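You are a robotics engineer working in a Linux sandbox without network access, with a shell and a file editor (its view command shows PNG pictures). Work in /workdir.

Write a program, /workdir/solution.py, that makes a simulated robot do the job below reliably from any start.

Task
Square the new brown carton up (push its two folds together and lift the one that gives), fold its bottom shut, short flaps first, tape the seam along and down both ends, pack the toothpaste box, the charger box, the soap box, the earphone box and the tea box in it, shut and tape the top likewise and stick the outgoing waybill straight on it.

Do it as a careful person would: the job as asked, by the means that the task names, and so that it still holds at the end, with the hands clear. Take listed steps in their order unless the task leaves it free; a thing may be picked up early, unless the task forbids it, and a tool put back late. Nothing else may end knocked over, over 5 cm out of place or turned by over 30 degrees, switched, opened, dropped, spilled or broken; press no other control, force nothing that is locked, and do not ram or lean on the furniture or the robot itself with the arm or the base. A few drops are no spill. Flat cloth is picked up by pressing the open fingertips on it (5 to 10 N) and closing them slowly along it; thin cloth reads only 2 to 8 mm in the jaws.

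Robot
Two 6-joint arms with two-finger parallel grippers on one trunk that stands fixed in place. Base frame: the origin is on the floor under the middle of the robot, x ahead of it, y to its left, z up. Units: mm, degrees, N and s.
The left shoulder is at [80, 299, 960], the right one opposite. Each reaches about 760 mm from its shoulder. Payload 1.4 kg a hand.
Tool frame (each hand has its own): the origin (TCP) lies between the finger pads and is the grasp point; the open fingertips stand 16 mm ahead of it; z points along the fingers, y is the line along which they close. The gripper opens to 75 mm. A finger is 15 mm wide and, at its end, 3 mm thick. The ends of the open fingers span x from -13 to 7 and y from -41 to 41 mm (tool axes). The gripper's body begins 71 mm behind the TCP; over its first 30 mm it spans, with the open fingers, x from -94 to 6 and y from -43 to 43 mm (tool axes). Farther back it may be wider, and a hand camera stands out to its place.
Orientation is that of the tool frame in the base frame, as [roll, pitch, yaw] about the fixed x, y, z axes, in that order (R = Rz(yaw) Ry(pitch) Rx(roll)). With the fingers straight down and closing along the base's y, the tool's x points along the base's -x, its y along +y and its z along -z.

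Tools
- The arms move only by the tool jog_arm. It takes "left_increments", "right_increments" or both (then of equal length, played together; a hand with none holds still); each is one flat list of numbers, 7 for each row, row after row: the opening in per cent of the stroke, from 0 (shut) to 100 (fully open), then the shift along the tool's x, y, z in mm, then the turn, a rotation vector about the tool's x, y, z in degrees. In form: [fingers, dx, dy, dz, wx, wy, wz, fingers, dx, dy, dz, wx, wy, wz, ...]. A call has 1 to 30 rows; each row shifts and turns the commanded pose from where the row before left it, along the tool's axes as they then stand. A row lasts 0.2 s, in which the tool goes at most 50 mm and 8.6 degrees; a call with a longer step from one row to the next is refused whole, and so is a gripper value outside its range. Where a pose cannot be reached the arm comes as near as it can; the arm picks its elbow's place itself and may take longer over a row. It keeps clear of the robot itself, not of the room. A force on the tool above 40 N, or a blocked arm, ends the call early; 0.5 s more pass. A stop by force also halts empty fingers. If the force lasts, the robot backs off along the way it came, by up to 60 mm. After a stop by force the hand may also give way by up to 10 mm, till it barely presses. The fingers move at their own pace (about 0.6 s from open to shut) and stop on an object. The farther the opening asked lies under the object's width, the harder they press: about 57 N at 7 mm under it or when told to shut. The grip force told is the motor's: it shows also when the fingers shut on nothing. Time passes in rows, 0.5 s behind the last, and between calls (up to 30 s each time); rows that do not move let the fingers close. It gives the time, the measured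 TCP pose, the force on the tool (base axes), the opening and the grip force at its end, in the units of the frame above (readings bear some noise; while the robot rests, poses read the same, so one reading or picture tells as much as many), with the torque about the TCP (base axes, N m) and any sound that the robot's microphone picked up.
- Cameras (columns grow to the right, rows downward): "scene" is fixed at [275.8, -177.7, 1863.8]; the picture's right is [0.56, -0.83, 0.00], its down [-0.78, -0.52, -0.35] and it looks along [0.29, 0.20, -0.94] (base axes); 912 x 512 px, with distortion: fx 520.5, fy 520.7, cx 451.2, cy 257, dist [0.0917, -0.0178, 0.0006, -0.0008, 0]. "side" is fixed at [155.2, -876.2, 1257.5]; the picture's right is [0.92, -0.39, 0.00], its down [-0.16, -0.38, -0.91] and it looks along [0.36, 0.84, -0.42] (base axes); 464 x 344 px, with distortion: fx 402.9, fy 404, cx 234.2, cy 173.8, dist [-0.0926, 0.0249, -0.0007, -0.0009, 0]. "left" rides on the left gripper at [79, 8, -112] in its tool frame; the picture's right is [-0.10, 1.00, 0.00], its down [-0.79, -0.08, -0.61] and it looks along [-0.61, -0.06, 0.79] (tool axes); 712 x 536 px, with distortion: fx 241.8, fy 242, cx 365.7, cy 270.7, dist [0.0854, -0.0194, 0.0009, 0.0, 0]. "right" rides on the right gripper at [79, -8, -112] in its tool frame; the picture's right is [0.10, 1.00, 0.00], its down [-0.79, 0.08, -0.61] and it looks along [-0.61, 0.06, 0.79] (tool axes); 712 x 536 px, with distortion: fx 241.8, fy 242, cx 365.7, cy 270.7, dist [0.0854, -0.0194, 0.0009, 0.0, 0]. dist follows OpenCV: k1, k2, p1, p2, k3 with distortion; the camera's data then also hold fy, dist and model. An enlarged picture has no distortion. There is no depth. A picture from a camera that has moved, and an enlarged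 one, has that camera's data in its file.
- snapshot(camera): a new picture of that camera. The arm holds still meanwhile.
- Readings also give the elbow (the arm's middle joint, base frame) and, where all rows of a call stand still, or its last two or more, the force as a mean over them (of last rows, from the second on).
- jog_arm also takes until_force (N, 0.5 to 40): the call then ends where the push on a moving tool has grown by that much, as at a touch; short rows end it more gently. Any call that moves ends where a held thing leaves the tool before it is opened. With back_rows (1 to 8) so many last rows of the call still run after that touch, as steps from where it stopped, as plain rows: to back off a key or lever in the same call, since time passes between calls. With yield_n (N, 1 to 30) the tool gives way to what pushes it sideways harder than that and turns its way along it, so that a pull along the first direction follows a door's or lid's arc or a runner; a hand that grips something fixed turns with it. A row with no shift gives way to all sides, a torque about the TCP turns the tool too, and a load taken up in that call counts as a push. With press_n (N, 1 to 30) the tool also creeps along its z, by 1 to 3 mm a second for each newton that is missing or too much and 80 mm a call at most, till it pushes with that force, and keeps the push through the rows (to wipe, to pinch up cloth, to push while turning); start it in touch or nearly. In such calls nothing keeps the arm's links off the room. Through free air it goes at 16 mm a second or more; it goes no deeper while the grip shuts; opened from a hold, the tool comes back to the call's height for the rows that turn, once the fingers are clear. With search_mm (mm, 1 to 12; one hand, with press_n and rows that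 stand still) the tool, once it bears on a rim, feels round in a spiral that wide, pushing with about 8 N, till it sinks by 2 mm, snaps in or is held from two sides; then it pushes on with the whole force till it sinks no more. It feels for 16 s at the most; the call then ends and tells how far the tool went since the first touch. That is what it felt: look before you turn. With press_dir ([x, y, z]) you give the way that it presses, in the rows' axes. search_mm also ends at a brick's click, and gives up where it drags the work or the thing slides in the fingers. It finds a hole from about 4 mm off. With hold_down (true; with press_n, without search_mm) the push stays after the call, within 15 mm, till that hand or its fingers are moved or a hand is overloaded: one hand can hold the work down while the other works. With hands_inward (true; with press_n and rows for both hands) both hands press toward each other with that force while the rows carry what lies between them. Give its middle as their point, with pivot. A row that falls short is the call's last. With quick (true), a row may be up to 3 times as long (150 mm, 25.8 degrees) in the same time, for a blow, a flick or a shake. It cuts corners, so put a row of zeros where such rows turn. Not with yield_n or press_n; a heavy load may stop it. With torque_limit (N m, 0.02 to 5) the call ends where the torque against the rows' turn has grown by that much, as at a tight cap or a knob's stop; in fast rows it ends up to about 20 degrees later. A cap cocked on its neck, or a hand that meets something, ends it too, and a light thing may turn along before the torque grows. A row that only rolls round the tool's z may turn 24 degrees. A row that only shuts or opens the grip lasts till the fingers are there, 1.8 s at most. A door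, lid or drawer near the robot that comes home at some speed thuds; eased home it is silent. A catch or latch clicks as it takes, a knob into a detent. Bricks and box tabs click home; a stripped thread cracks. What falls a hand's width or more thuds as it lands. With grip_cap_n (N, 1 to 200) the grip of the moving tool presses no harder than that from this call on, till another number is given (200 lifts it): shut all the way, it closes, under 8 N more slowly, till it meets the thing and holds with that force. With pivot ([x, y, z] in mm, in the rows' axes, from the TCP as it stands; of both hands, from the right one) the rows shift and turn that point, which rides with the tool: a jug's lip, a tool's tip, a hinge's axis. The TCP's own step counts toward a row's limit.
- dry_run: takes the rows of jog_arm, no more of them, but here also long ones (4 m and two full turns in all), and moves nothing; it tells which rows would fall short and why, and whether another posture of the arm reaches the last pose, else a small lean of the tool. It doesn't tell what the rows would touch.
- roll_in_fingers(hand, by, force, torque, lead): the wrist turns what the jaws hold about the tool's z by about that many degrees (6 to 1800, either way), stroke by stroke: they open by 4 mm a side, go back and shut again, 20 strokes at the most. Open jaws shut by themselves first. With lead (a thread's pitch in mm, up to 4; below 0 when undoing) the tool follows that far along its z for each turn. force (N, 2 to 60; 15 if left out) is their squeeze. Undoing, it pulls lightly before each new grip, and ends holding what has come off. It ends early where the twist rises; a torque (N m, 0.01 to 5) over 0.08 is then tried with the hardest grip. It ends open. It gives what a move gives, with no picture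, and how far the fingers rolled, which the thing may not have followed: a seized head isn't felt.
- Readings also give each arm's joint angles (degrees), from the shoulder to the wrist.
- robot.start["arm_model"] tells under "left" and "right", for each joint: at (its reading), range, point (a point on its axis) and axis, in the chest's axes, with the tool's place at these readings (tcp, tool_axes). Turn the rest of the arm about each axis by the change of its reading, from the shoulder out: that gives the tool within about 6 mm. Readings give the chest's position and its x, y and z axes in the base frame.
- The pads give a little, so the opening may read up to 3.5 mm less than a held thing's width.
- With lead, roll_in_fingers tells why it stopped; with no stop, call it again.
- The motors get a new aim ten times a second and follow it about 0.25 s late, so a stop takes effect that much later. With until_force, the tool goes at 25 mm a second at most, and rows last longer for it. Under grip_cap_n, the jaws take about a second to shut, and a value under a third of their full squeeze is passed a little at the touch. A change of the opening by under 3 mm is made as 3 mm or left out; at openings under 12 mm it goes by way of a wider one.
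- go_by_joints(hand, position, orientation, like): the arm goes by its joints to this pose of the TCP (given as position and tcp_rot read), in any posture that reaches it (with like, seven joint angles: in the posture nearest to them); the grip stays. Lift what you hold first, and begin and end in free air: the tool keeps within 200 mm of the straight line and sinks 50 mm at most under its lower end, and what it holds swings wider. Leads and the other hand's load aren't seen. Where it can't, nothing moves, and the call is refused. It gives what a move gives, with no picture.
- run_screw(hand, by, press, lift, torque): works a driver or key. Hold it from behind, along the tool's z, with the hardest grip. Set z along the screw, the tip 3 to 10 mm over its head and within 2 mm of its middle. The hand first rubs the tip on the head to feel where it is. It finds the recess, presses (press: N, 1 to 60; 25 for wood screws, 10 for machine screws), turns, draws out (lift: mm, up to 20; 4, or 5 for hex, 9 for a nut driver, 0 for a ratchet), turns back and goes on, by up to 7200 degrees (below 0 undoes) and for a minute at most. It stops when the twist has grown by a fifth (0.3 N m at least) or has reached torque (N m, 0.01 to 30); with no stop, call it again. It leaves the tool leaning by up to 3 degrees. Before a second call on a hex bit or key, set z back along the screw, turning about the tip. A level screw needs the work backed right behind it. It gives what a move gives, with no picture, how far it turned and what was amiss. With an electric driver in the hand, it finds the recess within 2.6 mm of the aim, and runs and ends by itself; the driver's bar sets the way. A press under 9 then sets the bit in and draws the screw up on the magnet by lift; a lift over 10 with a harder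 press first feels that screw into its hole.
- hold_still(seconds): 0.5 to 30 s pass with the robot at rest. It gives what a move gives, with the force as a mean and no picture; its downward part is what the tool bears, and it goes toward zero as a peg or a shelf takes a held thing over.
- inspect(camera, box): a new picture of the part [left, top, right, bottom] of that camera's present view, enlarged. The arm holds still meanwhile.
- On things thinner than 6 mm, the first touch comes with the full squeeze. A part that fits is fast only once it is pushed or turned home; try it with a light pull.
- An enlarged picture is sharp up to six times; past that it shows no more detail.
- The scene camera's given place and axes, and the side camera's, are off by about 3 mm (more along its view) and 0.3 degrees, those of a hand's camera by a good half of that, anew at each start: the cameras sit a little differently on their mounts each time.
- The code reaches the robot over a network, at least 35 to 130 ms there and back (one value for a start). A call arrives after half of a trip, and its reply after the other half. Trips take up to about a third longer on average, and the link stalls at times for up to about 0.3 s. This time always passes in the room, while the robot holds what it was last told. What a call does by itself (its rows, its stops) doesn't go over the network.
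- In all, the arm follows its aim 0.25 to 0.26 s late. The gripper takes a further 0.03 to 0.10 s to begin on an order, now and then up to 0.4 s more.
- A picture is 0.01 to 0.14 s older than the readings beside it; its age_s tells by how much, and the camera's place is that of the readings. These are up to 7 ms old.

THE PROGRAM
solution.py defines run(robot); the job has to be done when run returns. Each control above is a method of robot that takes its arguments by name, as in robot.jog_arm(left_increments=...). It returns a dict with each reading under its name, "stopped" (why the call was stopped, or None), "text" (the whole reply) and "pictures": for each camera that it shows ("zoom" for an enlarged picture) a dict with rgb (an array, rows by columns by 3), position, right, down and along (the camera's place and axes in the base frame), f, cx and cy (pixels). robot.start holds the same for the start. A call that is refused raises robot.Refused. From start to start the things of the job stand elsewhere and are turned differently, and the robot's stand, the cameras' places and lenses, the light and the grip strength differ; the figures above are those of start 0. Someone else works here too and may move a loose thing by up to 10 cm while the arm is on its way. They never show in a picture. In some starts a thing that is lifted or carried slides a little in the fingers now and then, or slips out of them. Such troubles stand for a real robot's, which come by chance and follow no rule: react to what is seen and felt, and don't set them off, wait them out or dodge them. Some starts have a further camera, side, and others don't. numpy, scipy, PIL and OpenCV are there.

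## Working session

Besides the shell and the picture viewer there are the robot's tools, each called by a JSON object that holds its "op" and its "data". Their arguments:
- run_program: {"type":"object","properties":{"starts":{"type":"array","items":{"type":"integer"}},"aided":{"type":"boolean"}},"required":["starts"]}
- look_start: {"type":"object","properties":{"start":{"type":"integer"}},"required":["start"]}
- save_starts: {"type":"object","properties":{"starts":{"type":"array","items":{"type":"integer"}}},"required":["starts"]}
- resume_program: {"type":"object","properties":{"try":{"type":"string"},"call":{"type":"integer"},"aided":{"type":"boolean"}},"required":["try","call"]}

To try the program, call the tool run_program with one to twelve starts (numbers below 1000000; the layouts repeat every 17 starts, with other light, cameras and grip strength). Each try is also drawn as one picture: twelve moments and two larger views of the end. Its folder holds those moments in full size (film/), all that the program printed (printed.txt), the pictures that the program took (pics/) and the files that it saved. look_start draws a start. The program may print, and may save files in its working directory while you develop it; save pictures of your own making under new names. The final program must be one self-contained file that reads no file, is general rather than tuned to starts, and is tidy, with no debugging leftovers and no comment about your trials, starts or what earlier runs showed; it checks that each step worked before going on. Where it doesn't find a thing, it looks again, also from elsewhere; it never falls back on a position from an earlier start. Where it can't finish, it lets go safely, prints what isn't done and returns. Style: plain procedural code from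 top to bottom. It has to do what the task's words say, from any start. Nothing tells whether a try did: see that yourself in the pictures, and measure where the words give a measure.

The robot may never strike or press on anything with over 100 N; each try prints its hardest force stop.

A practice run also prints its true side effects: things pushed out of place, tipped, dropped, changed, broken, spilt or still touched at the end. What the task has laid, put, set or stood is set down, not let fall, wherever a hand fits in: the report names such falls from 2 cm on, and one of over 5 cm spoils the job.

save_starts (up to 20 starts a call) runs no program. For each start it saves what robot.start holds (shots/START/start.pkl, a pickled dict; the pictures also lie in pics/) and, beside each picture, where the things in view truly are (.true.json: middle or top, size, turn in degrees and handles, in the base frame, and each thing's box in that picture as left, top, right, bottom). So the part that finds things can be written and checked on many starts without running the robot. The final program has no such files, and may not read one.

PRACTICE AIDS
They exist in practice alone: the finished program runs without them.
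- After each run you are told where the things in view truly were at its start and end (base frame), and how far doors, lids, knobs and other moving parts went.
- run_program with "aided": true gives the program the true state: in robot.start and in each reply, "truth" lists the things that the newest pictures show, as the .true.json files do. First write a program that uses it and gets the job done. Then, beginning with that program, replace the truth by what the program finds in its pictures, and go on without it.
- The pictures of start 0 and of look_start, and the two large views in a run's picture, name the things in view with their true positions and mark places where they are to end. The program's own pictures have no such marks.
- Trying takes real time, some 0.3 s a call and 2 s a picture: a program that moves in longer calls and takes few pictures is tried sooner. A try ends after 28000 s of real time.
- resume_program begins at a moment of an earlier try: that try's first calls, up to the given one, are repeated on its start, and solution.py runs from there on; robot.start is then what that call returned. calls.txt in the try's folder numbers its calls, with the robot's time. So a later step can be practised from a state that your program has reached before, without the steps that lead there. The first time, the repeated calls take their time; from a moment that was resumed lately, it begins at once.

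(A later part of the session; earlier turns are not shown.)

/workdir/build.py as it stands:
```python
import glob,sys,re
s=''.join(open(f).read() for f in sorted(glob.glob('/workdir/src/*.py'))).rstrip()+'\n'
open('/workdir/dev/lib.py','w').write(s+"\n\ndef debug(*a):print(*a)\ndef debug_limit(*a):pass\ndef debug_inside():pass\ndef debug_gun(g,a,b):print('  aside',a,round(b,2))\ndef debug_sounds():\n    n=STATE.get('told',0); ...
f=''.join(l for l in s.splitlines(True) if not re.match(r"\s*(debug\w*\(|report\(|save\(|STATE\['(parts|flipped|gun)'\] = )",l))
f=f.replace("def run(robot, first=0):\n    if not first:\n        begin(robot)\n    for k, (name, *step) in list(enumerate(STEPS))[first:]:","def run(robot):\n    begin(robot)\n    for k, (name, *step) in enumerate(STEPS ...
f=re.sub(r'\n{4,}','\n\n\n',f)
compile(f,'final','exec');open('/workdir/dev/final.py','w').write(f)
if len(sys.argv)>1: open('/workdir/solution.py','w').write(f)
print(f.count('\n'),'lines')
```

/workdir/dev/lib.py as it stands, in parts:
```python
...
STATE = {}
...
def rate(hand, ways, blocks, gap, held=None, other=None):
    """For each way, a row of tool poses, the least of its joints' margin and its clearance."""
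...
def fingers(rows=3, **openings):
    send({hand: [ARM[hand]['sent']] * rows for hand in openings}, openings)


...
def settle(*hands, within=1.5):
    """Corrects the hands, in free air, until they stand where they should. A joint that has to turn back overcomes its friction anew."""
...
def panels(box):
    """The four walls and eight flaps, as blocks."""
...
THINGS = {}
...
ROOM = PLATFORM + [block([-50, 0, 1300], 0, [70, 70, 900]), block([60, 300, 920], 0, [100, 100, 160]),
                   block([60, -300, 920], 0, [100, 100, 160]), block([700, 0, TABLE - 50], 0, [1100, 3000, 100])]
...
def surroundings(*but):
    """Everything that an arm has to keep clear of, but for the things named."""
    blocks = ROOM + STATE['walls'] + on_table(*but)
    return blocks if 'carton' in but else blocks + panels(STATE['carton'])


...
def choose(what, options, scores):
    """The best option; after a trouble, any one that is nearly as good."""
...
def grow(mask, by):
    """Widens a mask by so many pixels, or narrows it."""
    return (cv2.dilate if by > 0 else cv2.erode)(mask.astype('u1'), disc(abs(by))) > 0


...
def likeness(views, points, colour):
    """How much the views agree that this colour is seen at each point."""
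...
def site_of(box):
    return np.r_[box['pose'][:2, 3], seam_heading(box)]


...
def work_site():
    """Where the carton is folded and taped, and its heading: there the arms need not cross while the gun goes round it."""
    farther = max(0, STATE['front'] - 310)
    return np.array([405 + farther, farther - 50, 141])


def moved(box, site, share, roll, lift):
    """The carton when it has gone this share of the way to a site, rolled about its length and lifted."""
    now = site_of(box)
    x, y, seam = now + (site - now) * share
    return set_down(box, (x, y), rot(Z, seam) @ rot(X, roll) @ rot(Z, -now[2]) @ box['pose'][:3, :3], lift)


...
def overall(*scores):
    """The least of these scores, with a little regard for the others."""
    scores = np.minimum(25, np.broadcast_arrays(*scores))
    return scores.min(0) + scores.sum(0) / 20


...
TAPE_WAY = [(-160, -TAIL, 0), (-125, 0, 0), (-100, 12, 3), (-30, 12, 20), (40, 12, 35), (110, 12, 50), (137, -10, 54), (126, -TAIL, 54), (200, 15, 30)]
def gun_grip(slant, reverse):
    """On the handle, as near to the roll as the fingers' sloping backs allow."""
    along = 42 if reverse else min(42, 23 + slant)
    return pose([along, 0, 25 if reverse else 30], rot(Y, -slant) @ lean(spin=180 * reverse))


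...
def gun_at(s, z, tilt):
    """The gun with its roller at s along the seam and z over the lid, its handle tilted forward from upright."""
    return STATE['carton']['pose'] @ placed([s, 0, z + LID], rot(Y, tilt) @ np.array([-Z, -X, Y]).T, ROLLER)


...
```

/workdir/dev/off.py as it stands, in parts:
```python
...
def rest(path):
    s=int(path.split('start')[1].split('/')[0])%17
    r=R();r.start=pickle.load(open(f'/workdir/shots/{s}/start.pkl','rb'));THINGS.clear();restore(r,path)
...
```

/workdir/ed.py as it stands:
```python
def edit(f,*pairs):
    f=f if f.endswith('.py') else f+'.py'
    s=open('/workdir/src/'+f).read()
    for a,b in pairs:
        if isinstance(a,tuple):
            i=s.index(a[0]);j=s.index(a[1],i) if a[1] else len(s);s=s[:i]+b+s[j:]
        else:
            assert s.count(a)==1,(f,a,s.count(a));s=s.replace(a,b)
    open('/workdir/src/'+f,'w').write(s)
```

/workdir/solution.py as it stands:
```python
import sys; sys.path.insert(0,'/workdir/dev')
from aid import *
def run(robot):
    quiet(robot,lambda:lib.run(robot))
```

View /workdir/view/m.png

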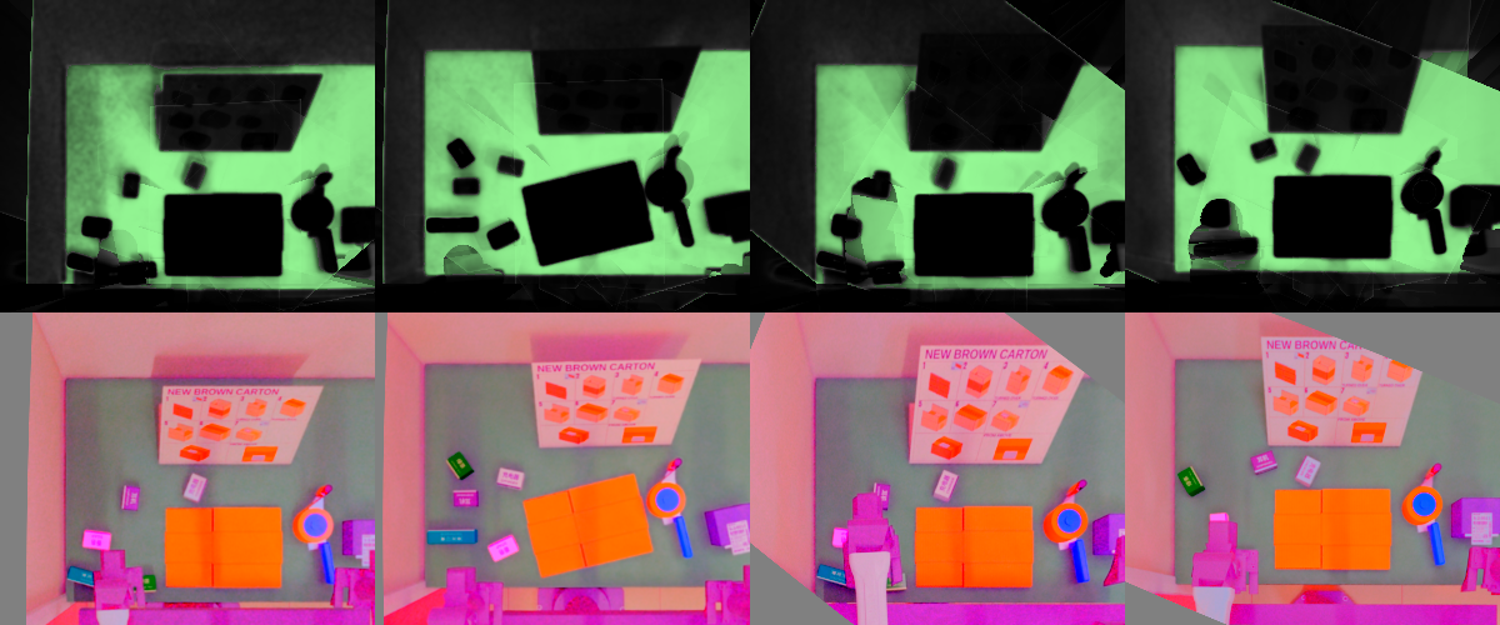

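```bash
cd /workdir && python - <<'E'
from ed import edit
edit('e_find',("    bare = likeness(views, points, np.zeros(3)) > 0.3\n","    bare = grow(grow(likeness(views, points, np.zeros(3)) > 0.3, -2), 2)\n"))
E
python build.py; cat > e16.py <<'E'
import sys; sys.path.insert(0,'/workdir/dev')
from off import *
import glob
for run in ['148_start226']+[d[14:] for d in sorted(glob.glob('/workdir/runs/1[1-9]*')) if int(d.split('start')[1])%17 in (5,7,8,9)]:
  for k in (8,19):
    try:rest(run+f'/s{k}')
    except Exception:continue
    grips=[gun_grip(s,True) for s in range(0,26,5)]
    a=rate('right',[[THINGS['gun']@g] for g in grips],surroundings('gun'),60)+15;b=rate('right',[[gun_at(*at)@g for at in TAPE_WAY] for g in grips],ROOM+STATE['walls'],22)
    print(run,k,STATE['front'],site_of(STATE['carton']).round(),work_site(),a.round(),b.round(),np.minimum(a,b).max().round())
E
python e16.py; grep -n -A12 "^def work_site" src/*.py; sed -n '/^def withdraw/,/^def /p' src/*.py
```

```text
2496 lines
148_start226 8 160 [350. -52. 144.] [405 -50 141] [38. 41. 43. 42. 38. 34.] [-21. -28. -34.  -6.  -9. -11.] -6.0
113_start42 8 164 [390. -60. 145.] [405 -50 141] [38. 40. 43. 45. 47. 49.] [17. 10.  4. -1. -5. -8.] 17.0
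113_start42 19 164 [413. -46. 143.] [405 -50 141] [38. 40. 43. 45. 47. 49.] [15. 22. 25. 25. 23. 24.] 25.0
113_start43 8 140 [386. -63. 147.] [405 -50 141] [36. 41. 40. 31. 24. 17.] [ 12.   5.  -2.  -7. -12. -15.] 12.0
118_start56 8 168 [387. -62. 144.] [405 -50 141] [41. 44. 46. 46. 42. 38.] [15.  9.  3. -2. -6. -7.] 15.0
118_start56 19 168 [405. -56. 138.] [405 -50 141] [41. 44. 46. 46. 42. 38.] [18. 20. 24. 29. 27. 26.] 29.0
118_start59 8 164 [405. -65. 141.] [405 -50 141] [38. 40. 43. 45. 47. 49.] [37. 30. 25. 21. 19. 21.] 37.0
118_start59 19 164 [418. -34. 138.] [405 -50 141] [38. 40. 43. 45. 47. 49.] [23. 25. 27. 31. 37. 37.] 37.0
118_start60 8 144 [385. -60. 146.] [405 -50 141] [36. 41. 41. 33. 25. 19.] [ 12.   5.  -2.  -7. -11. -15.] 12.0
123_start75 8 160 [391. -70. 145.] [405 -50 141] [39. 38. 38. 37. 36. 36.] [19. 12.  6.  1. -3. -6.] 19.0
123_start75 19 160 [412. -38. 142.] [405 -50 141] [39. 38. 38. 37. 36. 36.] [18. 21. 24. 29. 27. 25.] 29.0
123_start76 8 168 [401. -62. 143.] [405 -50 141] [38. 40. 43. 45. 47. 49.] [30. 24. 18. 13. 10.  9.] 30.0
123_start76 19 168 [411. -33. 144.] [405 -50 141] [38. 40. 43. 45. 47. 49.] [17. 21. 24. 24. 24. 22.] 24.0
123_start77 8 144 [397. -57. 146.] [405 -50 141] [40. 43. 45. 48. 47. 46.] [23. 16. 10.  4.  0. -3.] 23.0
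123_start77 19 144 [412. -42. 145.] [405 -50 141] [40. 43. 45. 48. 47. 46.] [14. 21. 24. 22. 19. 20.] 24.0
139_start90 8 160 [384. -62. 142.] [405 -50 141] [38. 40. 43. 40. 37. 32.] [14.  8.  2. -2. -5. -2.] 14.0
139_start90 19 160 [407. -44. 143.] [405 -50 141] [38. 40. 43. 40. 37. 32.] [15. 19. 24. 19. 18. 19.] 24.0
139_start92 8 160 [387. -71. 143.] [405 -50 141] [39. 38. 38. 37. 36. 36.] [16.  9.  3. -1. -5. -7.] 16.0
139_start92 19 160 [415. -42. 140.] [405 -50 141] [39. 38. 38. 37. 36. 36.] [20. 23. 25. 30. 33. 32.] 33.0
139_start93 8 164 [398. -61. 142.] [405 -50 141] [38. 40. 43. 45. 47. 49.] [27. 21. 15. 11.  8.  9.] 27.0
139_start93 19 164 [406. -39. 141.] [405 -50 141] [38. 40. 43. 45. 47. 49.] [18. 19. 24. 24. 23. 21.] 24.0
139_start94 8 148 [390. -56. 148.] [405 -50 141] [40. 43. 45. 48. 47. 46.] [ 16.   9.   2.  -4.  -8. -12.] 16.0
142_start209 8 160 [383. -66. 144.] [405 -50 141] [41. 44. 46. 46. 43. 39.] [ 12.   5.  -1.  -6. -10. -12.] 12.0
142_start209 19 160 [396. -45. 142.] [405 -50 141] [41. 44. 46. 46. 43. 39.] [13. 17. 13.  9.  9. 10.] 17.0
148_start211 8 164 [389. -60. 145.] [405 -50 141] [39. 38. 38. 37. 36. 36.] [16.  9.  3. -2. -6. -8.] 16.0
148_start211 19 164 [418. -39. 141.] [405 -50 141] [39. 38. 38. 37. 36. 36.] [19. 24. 26. 31. 33. 32.] 33.0
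148_start212 8 160 [399. -65. 145.] [405 -50 141] [38. 40. 43. 45. 47. 49.] [27. 20. 14.  9.  5.  2.] 27.0
148_start212 19 160 [416. -27. 141.] [405 -50 141] [38. 40. 43. 45. 47. 49.] [20. 23. 25. 30. 31. 29.] 31.0
148_start226 8 160 [350. -52. 144.] [405 -50 141] [38. 41. 43. 42. 38. 34.] [-21. -28. -34.  -6.  -9. -11.] -6.0
src/g_open.py:188:def work_site():
src/g_open.py-189-    """Where the carton is folded and taped, and its heading: there the arms need not cross while the gun goes round it."""
src/g_open.py-190-    farther = max(0, STATE['front'] - 310)
src/g_open.py-191-    return np.array([405 + farther, farther - 50, 141])
src/g_open.py-192-
src/g_open.py-193-
src/g_open.py-194-def moved(box, site, share, roll, lift):
src/g_open.py-195-    """The carton when it has gone this share of the way to a site, rolled about its length and lifted."""
src/g_open.py-196-    now = site_of(box)
src/g_open.py-197-    x, y, seam = now + (site - now) * share
src/g_open.py-198-    return set_down(box, (x, y), rot(Z, seam) @ rot(X, roll) @ rot(Z, -now[2]) @ box['pose'][:3, :3], lift)
src/g_open.py-199-
src/g_open.py-200-
def withdraw(flaps=(), corner=1.0):
    for hand in HANDS:
        ARM[hand]['point'] = TIP
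        park(hand)
    find_carton(flaps, corner)
    report('rest')


def fold_left_flap():
```

```bash
cd /workdir && sed -n '/STEP 4/,/STEP 8/p' runs/148_start226/log.txt | cut -c1-150; sed -n '200,297p' src/g_open.py; cat src/h_flaps.py
```

```text
STEP 4 stand it bottom up
pinch the flap 14 (15, -1, 0)
  outline 160 0.99
pinched 2.9 th 83.8 [377  29 828] az 93 xz 0 Z [-100   -6    0] fl [  0   0   1 -11] [-7 18 -3] [ 3  5 17] give 17 22
up th 83.0 [372 -89 911] az 139 xz -3 Z [-20 -20  96] fl [ 0  0  1 -1] [-7 18 -3] [-9 -3 -1] give 17 3
down th 86.2 [406 -58 883] az 139 xz -2 Z [ -5  -3 100] fl [ 0  0  1 12] [-7 18 -3] [-2  1  8] give 18 10
  found [388. -65.] 143.8 86.7 [0. 0. 0. 0. 0. 0. 0. 0.] 0.99
rest th 86.0 [393 -65 876] az 144 xz -0 Z [  0   0 100] fl [ 0  0  1 12] [-7 18 -3] [ 4 -1  0] give 18 9
saved s5 at 442.6
STEP 5 fold the left bottom flap
fold a flap 11 (np.int64(76), np.int64(43))
   apart [9, 29, 14]
  outline 160 1.0
pinched 2.5 th 86.0 [387 -61 877] az 144 xz -0 Z [  0   0 100] fl [0 0 1 0] [ 2 -2  4] [ 0 -1  2] give 26 7
braced th 90.1 [382 -60 877] az 144 xz 0 Z [  0   0 100] fl [ 0 16  1  0] [ 2 -2  4] [-6  0  1] give 26 32
flap 0 36 th 89.8 [383 -60 876] az 144 xz 0 Z [  0   0 100] fl [50 16  1  0] [ -5   2 -18] [-7  5  0] give 59 58
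flap 0 36 th 89.9 [383 -60 876] az 145 xz 0 Z [  0   0 100] fl [51 16  1  0] [ -3   0 -16] [-6  4  0] give 56 56
flap 0 36 th 90.3 [383 -60 876] az 144 xz 0 Z [  0   0 100] fl [50 15  1  0] [ -1   0 -14] [-6  4  0] give 52 54
flap 0 49 th 90.6 [385 -61 877] az 144 xz 1 Z [  1  -1 100] fl [50 12  1  0] [-7  5 -3] [-3  1  0] give 45 48
flap 0 62 th 91.1 [385 -59 876] az 144 xz -0 Z [  0   0 100] fl [66  9  1  0] [-7  9 -6] [-2  1 -1] give 39 42
flap 0 62 th 91.1 [385 -59 876] az 144 xz -0 Z [  0   0 100] fl [73  9  1  0] [ -6   7 -10] [-2  1 -1] give 38 41
flap 0 62 th 91.2 [385 -59 876] az 144 xz -0 Z [  0   0 100] fl [76  8  1  0] [ -5   7 -12] [-1  0  0] give 38 41
flap 0 62 th 91.2 [385 -59 876] az 144 xz -0 Z [  0   0 100] fl [76  8  1  0] [ -5   7 -12] [-1  1 -1] give 37 41
flap 0 62 th 91.2 [385 -59 876] az 144 xz -0 Z [  0   0 100] fl [76  8  1  0] [ -5   7 -12] [-1  0 -1] give 36 41
flap 0 62 th 91.2 [385 -59 876] az 144 xz -0 Z [  0   0 100] fl [76  8  1  0] [ -5   7 -12] [-1  0  0] give 36 40
flap 0 62 th 91.2 [385 -59 876] az 144 xz -0 Z [  0   0 100] fl [76  8  1  0] [ -5   7 -12] [-1  1 -1] give 35 40
flap 0 62 th 91.2 [385 -59 876] az 144 xz -0 Z [  0   0 100] fl [76  8  1  0] [ -5   7 -12] [-1  0  0] give 34 40
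flap 0 62 th 91.2 [385 -59 876] az 144 xz -0 Z [  0   0 100] fl [76  8  1  0] [ -5   7 -12] [-1  0 -1] give 34 40
flap 0 62 th 91.3 [386 -59 876] az 144 xz -0 Z [  0   0 100] fl [76  7  1  0] [ -5   7 -12] [0 0 0] give 33 40
flap 0 62 th 91.3 [386 -59 876] az 144 xz -0 Z [  0   0 100] fl [76  7  1  0] [ -5   7 -12] [0 0 0] give 32 40
flap 0 62 th 91.3 [386 -59 876] az 144 xz -0 Z [  0   0 100] fl [76  7  1  0] [ -4   7 -12] [0 0 0] give 31 40
flap 0 62 th 91.3 [386 -59 876] az 144 xz -0 Z [  0   0 100] fl [76  7  1  0] [ -5   7 -12] [0 0 0] give 31 40
flap 0 62 th 91.3 [386 -59 876] az 144 xz -0 Z [  0   0 100] fl [76  7  1  0] [ -5   7 -12] [0 0 0] give 30 40
flap 0 62 th 91.3 [386 -59 876] az 144 xz -0 Z [  0   0 100] fl [76  7  1  0] [ -5   7 -12] [0 0 0] give 29 40
flap 0 62 th 91.3 [386 -59 876] az 144 xz -0 Z [  0   0 100] fl [76  7  1  0] [ -6   6 -12] [0 0 0] give 29 41
again: a flap does not fold
  found [380. -58.] 144.6 92.7 [0. 0. 0. 0. 0. 0. 0. 0.] 0.78
  found [381. -58.] 143.8 92.1 [0. 0. 0. 0. 0. 0. 0. 0.] 0.73
rest th 91.1 [386 -59 876] az 145 xz -0 Z [  0   0 100] fl [44  5  1  0] [-6 15 -4] [ 1 -2  0] give 17 6
fold a flap 10 (np.int64(74), np.int64(43))
   apart [8, 29, 12]
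  outline 160 0.84
pinched 2.5 th 90.3 [379 -56 877] az 145 xz -0 Z [  0   0 100] fl [44  0  1  0] [ 0 -1 -2] [0 0 1] give 23 3
braced th 88.6 [380 -59 877] az 145 xz -0 Z [  0   0 100] fl [44 18  1  0] [ 0 -1 -2] [-2 -2  1] give 23 34
flap 0 36 th 89.5 [371 -54 876] az 145 xz -0 Z [  0   0 100] fl [58 16  1  0] [ 13 -12 -10] [-10   6   0] give 36 57
flap 0 49 th 89.6 [371 -53 876] az 146 xz -0 Z [  0   0 100] fl [60 12  1  0] [ 4 -4 -2] [-10   6   0] give 30 48
flap 0 62 th 89.8 [371 -52 876] az 146 xz -0 Z [  0   0 100] fl [74  8  1  0] [-2  1 -6] [-7  4  0] give 31 40
flap 0 75 th 89.8 [371 -51 876] az 146 xz -0 Z [  0   0 100] fl [83  5  1  0] [-8  5 -6] [-6  2 -1] give 34 34
flap 0 88 th 90.0 [372 -50 876] az 145 xz -0 Z [  0   0 100] fl [98  3  1  0] [-8  7 -9] [-3  1 -1] give 34 32
flap 0 101 th 90.1 [373 -51 877] az 145 xz 1 Z [  0   0 100] fl [115   3   1   0] [-12  12 -11] [-2 -1 -1] give 33 34
flap 0 101 th 90.1 [374 -51 877] az 145 xz 1 Z [  0   0 100] fl [116   3   1   0] [-11  11 -11] [-1  0 -1] give 30 34
flap 0 101 th 90.0 [374 -51 878] az 145 xz 1 Z [  1  -1 100] fl [115   3   1   0] [ -7  10 -11] [ 1  0 -1] give 28 34
flap 0 114 th 90.0 [376 -52 878] az 145 xz 2 Z [  1  -1 100] fl [129   3   1   0] [ -9   9 -11] [ 2 -2 -1] give 27 36
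flap 0 127 th 89.8 [380 -54 881] az 145 xz 4 Z [  3  -2 100] fl [145   6   1   0] [-10   8  -7] [ 6 -6 -1] give 18 36
flap 0 127 th 89.5 [381 -55 881] az 145 xz 5 Z [  4  -3 100] fl [146   6   1   0] [-9  7 -7] [ 7 -6 -1] give 19 32
flap 0 127 th 88.8 [382 -55 882] az 145 xz 5 Z [  4  -3 100] fl [146   8   1   0] [-8  7 -7] [ 8 -5  0] give 21 29
flap 0 127 th 88.5 [382 -56 882] az 145 xz 5 Z [  4  -3 100] fl [145   9   1   0] [-7  7 -7] [ 7 -5  0] give 22 27
flap 0 127 th 88.5 [382 -55 881] az 145 xz 4 Z [  3  -3 100] fl [144   9   1   0] [-6  7 -7] [ 6 -3  0] give 24 27
flap 0 140 th 88.2 [380 -53 878] az 145 xz 1 Z [  1  -1 100] fl [147   7   1   0] [-4  5 -8] [ 2 -2  0] give 22 28
flap 0 146 th 88.1 [379 -52 876] az 145 xz -0 Z [  0   0 100] fl [147   6   1   0] [-1  3 -5] [ 1 -1  1] give 21 29
  found [371. -52.] 144.1 89.9 [90.  0.  0.  0.  0.  0.  0.  0.] 0.81
rest th 88.4 [376 -53 876] az 146 xz -0 Z [  0   0 100] fl [89  6  1  0] [-5 14 -4] [2 2 2] give 16 8
saved s6 at 558.0
STEP 6 fold the right bottom flap
fold a flap 12 (np.int64(19), np.int64(10))
   apart [10, 24, 10]
  outline 160 0.94
pinched 2.7 th 88.3 [373 -54 876] az 144 xz -0 Z [  0   0 100] fl [89  6  1  0] [ 2 -2  1] [0 0 1] give 24 6
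braced th 88.3 [373 -54 876] az 144 xz -0 Z [  0   0 100] fl [89  6  1  0] [ 0 -2  0] [0 0 1] give 33 6
flap 1 36 th 87.4 [370 -54 876] az 143 xz -0 Z [  0   0 100] fl [89 58  1  0] [ 2 -2  1] [-21  10  -7] give 31 23
flap 1 49 th 87.4 [370 -54 876] az 143 xz -0 Z [  0   0 100] fl [89 63  1  0] [ 2 -2  0] [-13   4  -4] give 27 11
flap 1 62 th 87.4 [370 -54 876] az 143 xz -0 Z [  0   0 100] fl [89 68  1  0] [ 1 -2  0] [-2 -2 -2] give 26 15
flap 1 75 th 87.4 [370 -54 876] az 143 xz -0 Z [  0   0 100] fl [89 78  1  0] [ 1 -2  0] [ 5 -4 -1] give 27 15
flap 1 88 th 87.5 [371 -54 876] az 143 xz -0 Z [  0   0 100] fl [89 93  1  0] [ 1 -1  0] [ 7 -5 -1] give 32 9
flap 1 101 th 88.0 [373 -53 876] az 144 xz -0 Z [  0   0 100] fl [ 89 104   1   0] [1 0 0] [10 -5  0] give 39 15
flap 1 101 th 88.1 [373 -53 876] az 144 xz -0 Z [  0   0 100] fl [ 89 104   1   0] [0 0 0] [ 9 -5  0] give 39 14
flap 1 114 th 88.0 [373 -52 876] az 144 xz -0 Z [  0   0 100] fl [ 89 121   1   0] [ 0  0 -1] [11 -5 -2] give 46 15
flap 1 114 th 88.1 [373 -53 876] az 144 xz -0 Z [  0   0 100] fl [ 89 122   1   0] [ 0  0 -1] [10 -4 -3] give 46 13
flap 1 127 th 88.5 [374 -52 876] az 144 xz -0 Z [  0   0 100] fl [ 89 123   1   0] [-1  2 -1] [ 6 -2  5] give 52 16
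flap 1 140 th 89.6 [375 -53 876] az 144 xz -0 Z [  0   0 100] fl [ 89 135   1   0] [-2  2 -2] [ 5 -2  6] give 57 17
flap 1 146 th 89.8 [375 -53 876] az 144 xz -0 Z [  0   0 100] fl [ 89 143   1   0] [-2  2 -2] [ 6 -2  4] give 59 16
  found [354. -51.] 141.8 90.3 [90. 90.  0. -3.  0.  0.  0.  0.] 0.86
rest th 92.0 [358 -52 876] az 141 xz 0 Z [  0   0 100] fl [89 87  1  0] [-5 13 -1] [ 4 -1 -2] give 15 10
saved s7 at 617.5
STEP 7 fold the long bottom flaps
fold a flap 22 (np.int64(0), np.int64(35))
   apart [19, 26, 28]
  outline 160 0.98
pinched 2.5 th 91.6 [361 -50 876] az 142 xz -0 Z [  0   0 100] fl [89 87  0 -1] [0 0 0] [-1  0  0] give 21 9
braced th 91.2 [361 -50 876] az 142 xz 0 Z [  0   0 100] fl [89 87  0 -1] [0 0 0] [-2  0 -1] give 21 19
flap 3 36 th 92.4 [359 -50 876] az 142 xz -0 Z [  0   0 100] fl [89 87  0 47] [-5  1 -7] [0 1 0] give 31 40
flap 3 49 th 92.4 [359 -50 876] az 142 xz -0 Z [  0   0 100] fl [89 87  0 58] [-2  4 -8] [-1  1  0] give 33 31
flap 3 62 th 92.4 [358 -51 876] az 142 xz 0 Z [  0   0 100] fl [89 88  0 71] [-2  5 -9] [-2  0  0] give 40 22
flap 3 75 th 92.4 [358 -52 876] az 142 xz -0 Z [  0   0 100] fl [90 89  0 85] [ -1   6 -11] [-2 -1 -1] give 38 16
flap 3 88 th 92.4 [358 -52 876] az 141 xz -0 Z [  0   0 100] fl [90 90  0 90] [-3  2 -3] [-2 -3 -1] give 42 16
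fold a flap 6 8
   apart [18, 5]
flap 2 36 th 92.2 [357 -53 875] az 142 xz -0 Z [  0   0 100] fl [90 90 46 90] [-5 -1 -3] [-2 -1 -8] give 54 17
flap 2 49 th 92.2 [357 -53 875] az 142 xz 0 Z [  0   0 100] fl [90 90 60 90] [-4  0 -3] [-4 -3 -9] give 51 18
flap 2 62 th 92.2 [357 -53 875] az 142 xz 0 Z [  0   0 100] fl [90 90 75 90] [-4  0 -3] [-5 -4 -9] give 50 25
flap 2 75 th 92.2 [357 -53 875] az 142 xz -0 Z [  0   0 100] fl [90 90 90 90] [-3  1 -4] [ -7  -6 -11] give 53 31
flap 2 75 th 92.2 [357 -53 875] az 142 xz 0 Z [  0   0 100] fl [90 90 90 90] [-3  1 -4] [ -6  -6 -10] give 55 23
flap 2 75 th 92.2 [357 -53 875] az 142 xz 0 Z [  0   0 100] fl [90 90 89 90] [-3  1 -5] [-5 -5 -9] give 57 17
flap 2 88 th 92.2 [359 -50 875] az 142 xz -0 Z [  0   0 100] fl [90 90 90 90] [ 0  4 -5] [-2 -2  2] give 61 33
  found [350. -52.] 143.6 90.7 [90. 90. 52. 57.  0.  0.  0.  0.] 1.0
rest th 91.9 [355 -52 875] az 143 xz 0 Z [  0   0 100] fl [89 89 53 90] [-5 17 -3] [ 4 -2 -2] give 15 4
saved s8 at 686.5
STEP 8 tape the bottom

def stand_up(last_bend):
    """Pinches the upper flap of the lying carton and stands it up at the work site. Bending the flap in eases a high reach."""
    box, site = STATE['carton'], work_site()
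    if is_upright(box):
        return
    way = [moved(box, site, *step) for step in ((0, 0, 0), (0, 12, 6), (0.2, 25, 22), (0.5, 45, 26))]
    standing = moved(box, site, 1, 90, 0)
    edge = pose(xf(standing['pose'], [0, WIDTH / 2, 0]) * [1, 1, 0] + TABLE * Z, rot(Z, site[2]))
    way += [{**box, 'pose': edge @ pose(lift * Z, rot(X, -tilt)) @ inv(edge) @ standing['pose']} for tilt, lift in ((18, 20), (18, 0), (10, 0), (3, 0))]
    bends = (-16, -6, 0, 0, 0, 0, last_bend / 2, last_bend)

    def pinching(slant, flip, aside):
        grip = pose([aside, BOARD / 2, 52], rot(Y, slant) @ axes(-Z, flip * Y))
        poses = [b['pose'] @ flap_frame(3, bend, b['corner']) @ grip for b, bend in zip(way, bends)]
        poses[0][:3, 3] = (box['pose'] @ flap_frame(3, box['flaps'][3], box['corner']) @ grip)[:3, 3]
        return [poses[0] @ shift(z=-60)] + poses + [pose(poses[-1][:3, 3] + 62 * Z, rot(edge[:3, 0], -12) @ poses[-1][:3, :3])]

    options = [(slant, flip, aside) for slant in range(-15, 61, 15) for flip in (1, -1) for aside in (-75, -50, -25, 0)]
    scores = rate('right', [pinching(*o) for o in options], surroundings('carton'), 37)
    poses = pinching(*choose('pinch the flap', options, np.minimum(scores, 20) + [o[2] / 15 for o in options]))
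    travel('right', poses[0], surroundings(), 50)
    settle('right')
    if carton_moved():
        return stand_up(last_bend)
    follow(15, right=poses[1])
    fingers(5, right=0)
    report('pinched %.1f' % finger_gap('right'))
    check_pinch('right')
    STATE['otherwise'] = [box, standing]
    follow(12, 4, right=poses[2:6])
    report('up')
    settle('right', within=4)
    follow(8, 3, right=poses[6:9])
    report('down')
    fingers(4, right=25)
    follow(15, openings={'right': 70}, right=poses[9])
    STATE['carton'] = standing
    withdraw(corner=4)
    if not is_upright(STATE['carton']):
        fail('the carton does not stand')


def lay_down():
    """Squeezes the standing carton between two fingertips and tips it away from the robot, on to its side.

    The tips hold only while they stand nearly square to the walls, so they keep their slant and spin as the carton rolls.
    """
    box = STATE['carton']
    C = box['pose']
    rolls = (0, 12, 26, 42, 58, 74, 88)
    way = [moved(box, site_of(box), 0, roll, 5 * sin(2 * roll))['pose'] for roll in rolls]
    ways, pushes = {}, {}
    for k, hand in enumerate(HANDS):
        spot = xf(wall_frame(k, box['corner']), [-50 * SIDE[hand], BOARD + 2, -24])
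        pushes[hand] = -(C @ wall_frame(k, box['corner']))[:3, 1]
        slants = [cos(15) * pushes[hand] + sin(15) * C[:3, :3] @ [0, -sin(pitch), -cos(pitch)] for pitch in range(20, 101, 10)]
        tries = np.array([[placed(xf(T, spot), axes(along, rot(C[:3, 0], spin + min(roll, 52)) @ Z), TIP) for roll, T in zip(rolls, way)]
                          for along in slants for spin in range(0, 360, 15)])
        ends = pose(-30 * pushes[hand]) @ tries[:, [0, -1]]
        ways[hand] = choose('take the carton by its ends', tries, overall(*(rate(hand, poses, surroundings('carton'), 0) for poses in (tries, ends))))

    def holding(k, inward, force=0):
        return {hand: (pose(inward * pushes[hand]) @ ways[hand][k], force * pushes[hand]) for hand in HANDS}

    bring({hand: T for hand, (T, _) in holding(0, -25).items()}, 0)
    if carton_moved():
        return lay_down()
    report('near')
    STATE['otherwise'] = [box, moved(box, site_of(box), 0, 90, 0)]
    follow(6, **holding(0, 2))
    follow(8, **holding(0, 4, 9))
    report('squeezed')
    for k in range(1, len(rolls)):
        follow(10, 4, **holding(k, 4, 9))
        for hand in HANDS:
            trim(hand, pushes[hand], 0.5, turning=False)
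        report('rolled')
    for hand in HANDS:
        relax(hand)
    follow(8, **holding(-1, 0))
    follow(12, **holding(-1, -30))
    STATE['carton'] = STATE['otherwise'][1]
    withdraw()


def lay_on_side():
    """Lays the carton down with its open end towards the robot; from then on that is the end that is worked on."""
    site = np.array([max(430, STATE['front'] + 115), 0, 90])
    if is_upright(STATE['carton']):
        move_carton(site, 80)
        lay_down()
    if is_upright(STATE['carton']):
        fail('the carton does not tip over')
    move_carton(site, 80, 75)
    box = STATE['carton']
    STATE['carton'] = carton(box['pose'] @ pose(np.zeros(3), rot(X, 180)), 180 - box['corner'], box['flaps'][[4, 5, 7, 6, 0, 1, 3, 2]])
    STATE['flipped'] = True


# ---------------------------------------------------------------- folding the flaps
# A style of folding is the hand's rotation and the point of it that pushes.

FLEX = 0.7      # mm by which fingers and card give for each N, unseen by the motors
FOLDER = ('left', 'right', 'right', 'left')
PUSH_SPOTS = ((0, 58), (-8, 58), (-10, 58), (0, 58))
OVERBENT = 146


def touching(k, style, fold, force=0):
    """The pose in which the hand rests on a flap that is folded thus, and its push."""
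    box = STATE['carton']
    frame = box['pose'] @ flap_frame(k, fold, box['corner'])
    return on_face(frame @ shift(0, -FLEX * force), style[0], PUSH_SPOTS[k], style[1]), -force * frame[:3, 1]


def on_flap(k, style, fold, force=0):
    T, push = touching(k, style, fold, force)
    return eased(FOLDER[k], T, style[1]), push


def folding_ways(k, last):
    """The styles in which a flap can be folded this far, the folds and poses that they pass, and their scores.

    Past square the shut fingers push. Otherwise the upper one of the open fingers does, and the lower one ends on the wall.
    """
    box, hand = STATE['carton'], FOLDER[k]
    wall = (box['pose'] @ wall_frame(k))[:3, :3]
    if last == OVERBENT:
        styles = [(lean(heading(-wall[:, 1]), tilt, spin + half), TIP)
                  for tilt in range(-20, 41, 10) for spin in range(-30, 31, 10) for half in (0, 180)]
    else:
        styles = [(wall @ rot(X, -tilt) @ rot(Y, slant) @ axes(-Z, flip * Y), TIP - 39 * flip * Y)
                  for tilt in (32, 38) for slant in range(-40, 41, 10) for flip in (1, -1)]
    folds, gap = [-22, 20, *np.arange(last, 45, -20)[::-1]], 75 * (last != OVERBENT)
    ways = np.array([eased(hand, [touching(k, style, fold)[0] for fold in folds], style[1]) for style in styles])
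    states = [surroundings('carton') + panels(with_folds(box, [k], max(fold, 0))) for fold in folds]
    if k == 1 and gap:
        states[-1] += [panels(with_folds(box, [3], fold))[7] for fold in (30, 60)]
    scores = [rate(hand, ways[:, j:j + 1], state, gap) for j, state in enumerate(states)]
    return styles, folds, ways, np.min(scores + [clearance(hand, posture(hand, ways[:, -1]), panels(box)[k:k + 1], 0) + 12], 0)


def pinching(held, grip, bend):
    return STATE['carton']['pose'] @ flap_frame(held, bend) @ grip


def brace(k, fold):
    """The unbraced carton would shear under the first push; leaning the pinched flap in presses its free end on the table."""
    return np.interp(fold, (30, 80), (18, 8)) * (k == 0)


def beside(hand, ways, others):
    """A score for how far each way stays from the other arm; a soft arm is told to go well beyond where it stands."""
    gaps = np.min([clearance(hand, q, [], 40, None, other) for q, other in zip(posture(hand, ways).transpose(1, 0, 2), others)], 0)
    return np.minimum(gaps, gaps / 3)


def overall(*scores):
    """The least of these scores, with a little regard for the others."""
    scores = np.minimum(25, np.broadcast_arrays(*scores))
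    return scores.min(0) + scores.sum(0) / 20


def push_flap(k, style, last, anchor):
    """Folds a flap step by step, going on only when the fingers have caught up. anchor gives the other hand's station."""
    hand, fold, stalls = FOLDER[k], 36, 0
    ARM[hand]['point'] = style[1]
    follow(10, **{hand: on_flap(k, style, 0)})
    for _ in range(20):
        push = on_flap(k, style, fold, 7.5 + 1.5 * (k > 1))
        follow(12, **{hand: push, other_hand(hand): anchor(fold, push[1] * [1, 1, 0])})
        report('flap %d %d' % (k, fold))
        _, lag, out = (off_aim(hand) - off_aim(other_hand(hand)) * [1, 1, 0]) @ (STATE['carton']['pose'] @ flap_frame(k, fold))[:3, :3]
        leeway = 4 * stalls * (fold > 130)
        caught_up = lag < 6 + 3 * (fold == 88) + leeway and out > -10 - leeway
        if caught_up and fold == last:
            STATE['carton'] = with_folds(STATE['carton'], [k], 90)
            return
        trim(hand, gain=0.7)
        trim(other_hand(hand), Z, 0.6, turning=False)
        fold, stalls = min(last, fold + 13 * caught_up), stalls + (not caught_up and fold > 130)
    fail('a flap does not fold')


def flap_grips(s):
    return [pose([s, BOARD / 2, 56], rot(Y, slant) @ axes(-Z, flip * Y)) for slant in range(-70, 71, 5) for flip in (1, -1)]


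def check_pinch(hand):
    if not 1 < finger_gap(hand) < 7:
        fail('the flap is not between the fingers')


def true_up(within):
    """Pinches both short flaps of the standing carton, twists it square if it has sagged, and slides it to the work site if it has strayed."""
    for _ in range(3):
        box, ways = STATE['carton'], {}
        sagged, strayed = box['corner'] < 85.5, np.abs(site_of(box) - work_site()) @ [1, 1, 2] > within
        if not sagged and not strayed:
            return
        goal = moved(box, work_site(), 1.05 * strayed, 0, 0)['pose']
        stations = ((box['pose'], box['corner']), (box['pose'], 102 if sagged else 90), (goal, 90))
        for k, hand in enumerate(HANDS):
            tries = np.array([[T @ flap_frame(k, 0, corner) @ grip for T, corner in stations] for grip in flap_grips(0)])
            tries = np.concatenate([lifted(hand, 45, tries[:, :1]), tries, lifted(hand, 45, tries[:, 2:])], 1)
            scores = overall(rate(hand, tries, surroundings('carton'), 45), rate(hand, tries[:, :2], panels(box)[6:8], 45), 5 + 20 * tries[:, 1, 2, 2] ** 2)
            ways[hand] = choose('pinch a short flap', tries, scores)
        bring({hand: way[0] for hand, way in ways.items()}, 60)
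        if carton_moved():
            continue
        follow(12, **{hand: way[1] for hand, way in ways.items()})
        settle(*HANDS)
        fingers(5, left=0, right=0)
        report('pinched')
        for k in (2, 3):
            follow(8, 3, **{hand: way[k] for hand, way in ways.items()})
            report('twisted')
            wait(5 if k == 2 and sagged else 0.5)
        fingers(4, left=40, right=40)
        follow(15, **{hand: way[4] for hand, way in ways.items()})
        STATE['carton'] = {**box, 'pose': goal, 'corner': 88}
        withdraw(corner=6)
    if STATE['carton']['corner'] < 83:
        fail('the carton does not stay square')


def fold_pinching(k, last, held, s, lock=0):
    """Folds a flap while the other hand holds the light carton by a standing flap, which it then bends in by `lock` over it."""
    box, hand = STATE['carton'], FOLDER[k]
    holder = other_hand(hand)
    styles, folds, ways, scores = folding_ways(k, last)
    grips = flap_grips(s)
    standing = box['pose'] @ flap_frame(held, box['flaps'][held], box['corner'])
    free = surroundings('carton') + [panels(box)[4 + j] for j in range(4) if j != held]
    grip_scores = overall(rate(holder, [[lifted(holder, 45, standing @ grip), standing @ grip] for grip in grips], free, 45),
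                          rate(holder, [[pinching(held, grip, bend) for bend in (brace(k, 0), lock / 2, lock)] for grip in grips], free, 4),
                          [40 * abs(grip[2, 2]) - 8 for grip in grips])
    pairs = [(i, j) for j in np.flatnonzero(grip_scores > -2) for i in np.argsort(-scores)[:25]]
    gaps = {j: beside(hand, ways, [as_obstacle(holder, posture(holder, pinching(held, grips[j], brace(k, fold) + lock * (fold == last))), 20)
                                   for fold in folds]) for j in {j for _, j in pairs}}
    i, j = choose('fold a flap', pairs, [overall(scores[i], grip_scores[j], gaps[j][i]) for i, j in pairs])
    debug('   apart', [round(scores[i]), round(grip_scores[j]), round(gaps[j][i])])
    style, grip = styles[i], grips[j]
    bring({hand: ways[i][0], holder: lifted(holder, 45, standing @ grip)}, {hand: 100 * (last != OVERBENT), holder: 60})
    if carton_moved():
        return fold_pinching(k, last, held, s, lock)
    follow(12, **{holder: standing @ grip})
    settle(holder)
    fingers(5, **{holder: 0})
    report('pinched %.1f' % finger_gap(holder))
    check_pinch(holder)
    follow(8, 4, **{holder: (pinching(held, grip, brace(k, 0)), -5 * Z)})
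    report('braced')
    STATE['carton'] = {**box, 'corner': 90}
    push_flap(k, style, last, lambda fold, push: (pinching(held, grip, brace(k, fold)), -push - 5 * Z))
    if lock:
        for bend in np.linspace(0, lock, 4)[1:]:
            follow(8, 3, **{holder: (pinching(held, grip, bend), -8 * Z)})
            trim(holder, Z, 0.6, turning=False)
            report('lock')
    pinch = pinching(held, grip, brace(k, last) + 0.55 * lock)
    if k < 2:
        wait(12)
        relax(hand)
        follow(12, 3, **{hand: off_flap(k, style, last), holder: pinch})
    relax(holder)
    follow(**{holder: pinch})
    fingers(4, **{holder: 30})
    follow(15, **{holder: [pinch @ shift(z=-35), lifted(holder, 25, pinch @ shift(z=-35))]})
    STATE['carton'] = with_folds(STATE['carton'], [held], 0.55 * lock)
    return style


def fold_pressing(k):
    """Folds a long flap and stays on it, while the other hand holds the carton where it has just folded one."""
    hand = FOLDER[k]
    styles, folds, ways, scores = folding_ways(k, 88)
    gaps = beside(hand, ways, [other_arm(hand)] * len(folds))
    i = choose('fold a flap', range(len(styles)), overall(scores, gaps))
    debug('   apart', [round(scores[i]), round(gaps[i])])
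    travel(hand, ways[i][0], surroundings(), 100)
    settle(hand)
    pressing = ARM[other_hand(hand)]['aim']
    push_flap(k, styles[i], 88, lambda fold, push: (pressing, -push - 11 * Z))
    return styles[i]


def off_flap(k, style, last):
    """The stations by which the fingers let a flap spring back and leave it."""
    return [on_flap(k, style, last - 25, 4), on_flap(k, style, 0.55 * last), lifted(FOLDER[k], 35, on_flap(k, style, 0.3 * last)[0])]


def withdraw(flaps=(), corner=1.0):
    for hand in HANDS:
        ARM[hand]['point'] = TIP
        park(hand)
    find_carton(flaps, corner)
    report('rest')


def fold_left_flap():
    """A short flap is bent far in, so that it stays down."""
    if STATE['carton']['flaps'][0] < 45:
        true_up(60)
    fold_pinching(0, OVERBENT, 1, 0)
    withdraw()


def fold_right_flap(packed):
    """Over the boxes there is no room to bend it far in; there the far long flap is leaned on it."""
    fold_pinching(1, 92 if packed else OVERBENT, 3, -85, 62 * packed)
    withdraw((3,))


def fold_long_flaps():
    far = fold_pinching(3, 88, 2, -25)
    near = fold_pressing(2)
    follow(left=on_flap(3, far, 88, 12), right=on_flap(2, near, 88, 12))
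    wait(10)
    for hand in HANDS:
        relax(hand)
    follow(12, left=off_flap(3, far, 90), right=off_flap(2, near, 90))
    STATE['carton'] = with_folds(STATE['carton'], (2, 3), 53)
    withdraw((2, 3))
```

```bash
cd /workdir && cat > e17.py <<'E'
import sys; sys.path.insert(0,'/workdir/dev')
from off import *
grips=[gun_grip(s,True) for s in range(0,26,5)]
for run,k in (('148_start226',8),('148_start211',19),('148_start234',8)):
    rest(run+f'/s{k}');b0=STATE['carton'];print(run,k)
    for dth in (-8,0,8):
        print(dth,*['|'+' '.join('%3d'%rate('right',[[gun_at(*at)@g for at in TAPE_WAY] for g in grips],ROOM+STATE['walls'],22).max() for dx in (-60,-40,-20,0,20,40,60) if STATE.update(carton=moved(b0,work_site()+[dx,dy,dth],1,0,0)) is None) for dy in (-40,0,40)])
E
python e17.py; grep -n "true_up" src/*
```

```text
148_start226 8
-8 |-11   8  28  40  45  45  43 | -3  13  31  43  45  45  43 | -1  14  31  42  42  42  41
0 | -4  -3  16  31  40  42  41 | -4  -3  16  36  44  42  41 |-15   0  18  37  44  42  41
8 | -8   5  17  22  30  40  36 | -9  -9  10  29  36  40  40 | -3  -9  10  30  41  40  39
148_start211 19
-8 |-11   8  21  37  41  43  42 | -3  11  23  37  40  40  40 | -1  11  23  23  32  39  39
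0 | -4  -3   9  23  37  41  40 | -4  -3  10  23  37  41  40 |-15   0  16  24  37  40  40
8 | -8   3  11  16  25  35  35 | -9  -9   8  18  30  39  39 | -3  -9  10  18  30  39  39
148_start234 8
-8 |-11   8  28  40  45  45  43 | -3  13  31  43  45  45  43 | -1  14  31  42  42  42  41
0 | -4  -3  16  31  40  42  41 | -4  -3  16  36  44  42  41 |-15   0  18  37  44  42  41
8 | -8   5  17  22  30  40  36 | -9  -9  10  29  36  40  40 | -3  -9  10  30  41  40  39
src/h_flaps.py:97:def true_up(within):
src/h_flaps.py:207:        true_up(60)
src/k_pack.py:154:    true_up(40)
```

```bash
cd /workdir && python - <<'E'
from ed import edit
edit('h_flaps',
("    for _ in range(20):\n        push =","    for _ in range(26):\n        push ="),
("leeway = 4 * stalls * (fold > 130)","leeway = 4 * stalls if fold > 130 else max(stalls - 3, 0)"),
("stalls + (not caught_up and fold > 130)","stalls * (fold > 130) if caught_up else stalls + 1"),
('''def true_up(within):
    """Pinches both short flaps of the standing carton, twists it square if it has sagged, and slides it to the work site if it has strayed."""''',
'''def true_up(within, **held):
    """Pinches these flaps of the standing carton, twists it square if it has sagged, and slides it to the work site if it has strayed."""'''),
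("sagged, strayed = box['corner'] < 85.5, np.abs","sagged, strayed = len(held) == 2 and box['corner'] < 85.5, np.abs"),
("        for k, hand in enumerate(HANDS):\n            tries = np.array([[T @ flap_frame","        for hand, k in held.items():\n            tries = np.array([[T @ flap_frame"),
("""            scores = overall(rate(hand, tries, surroundings('carton'), 45), rate(hand, tries[:, :2], panels(box)[6:8], 45), 5 + 20 * tries[:, 1, 2, 2] ** 2)
            ways[hand] = choose('pinch a short flap', tries, scores)
""","""            others = [panels(box)[4 + j] for j in (2, 3) if j != k]
            scores = overall(rate(hand, tries, surroundings('carton'), 45), rate(hand, tries[:, :2], others, 45), 5 + 20 * tries[:, 1, 2, 2] ** 2)
            ways[hand] = choose('pinch a flap', tries, scores)
"""),
("""        settle(*HANDS)
        fingers(5, left=0, right=0)
""","""        settle(*held)
        fingers(5, **dict.fromkeys(held, 0))
"""),
("        fingers(4, left=40, right=40)\n","        fingers(4, **dict.fromkeys(held, 40))\n"),
("true_up(60)","true_up(60, left=0, right=1)"),
("""def fold_long_flaps():
""",'''def fold_long_flaps():
    """A carton that has crept too near for the gun to get round it is slid back first."""
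    if site_of(STATE['carton'])[0] < work_site()[0] - 27:
        true_up(25, right=2)
'''))
edit('k_pack',("true_up(40)","true_up(40, left=0, right=1)"))
edit('g_open',
("""at the work site. Bending the flap in eases a high reach.\"\"\"
    box, site = STATE['carton'], work_site()
""","""at the work site.

    Bending the flap in eases a high reach, and draws the carton back a little.
    \"\"\"
    box, site = STATE['carton'], work_site() + 0.7 * last_bend * X
"""))
E
grep -n -A9 "^def bring" src/*.py | head -12
```

```text
src/c_room.py:89:def bring(poses, opening):
src/c_room.py-90-    """Takes both hands to their poses, first the one whose place is the freer."""
src/c_room.py-91-    first, second = sorted(poses, key=lambda hand: -clearance(hand, solve(hand, poses[hand]), [], 40, None, other_arm(hand))[0])
src/c_room.py-92-    if clearance(first, solve(first, poses[first]), [], 40, None, other_arm(first))[0] < 15:
src/c_room.py-93-        park(second)
src/c_room.py-94-    for hand in (first, second):
src/c_room.py-95-        travel(hand, poses[hand], surroundings(), opening[hand] if isinstance(opening, dict) else opening)
src/c_room.py-96-    settle(*poses)
--
src/k_pack.py:71:def bring_near(name):
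src/k_pack.py-72-    """Moves a box that lies awkwardly to a free place from which it can be packed."""
src/k_pack.py-73-    options = [(slant, spin, roll) for slant in range(-60, 61, 10) for spin in (0, 180) for roll in range(-12, 13, 4)]
```

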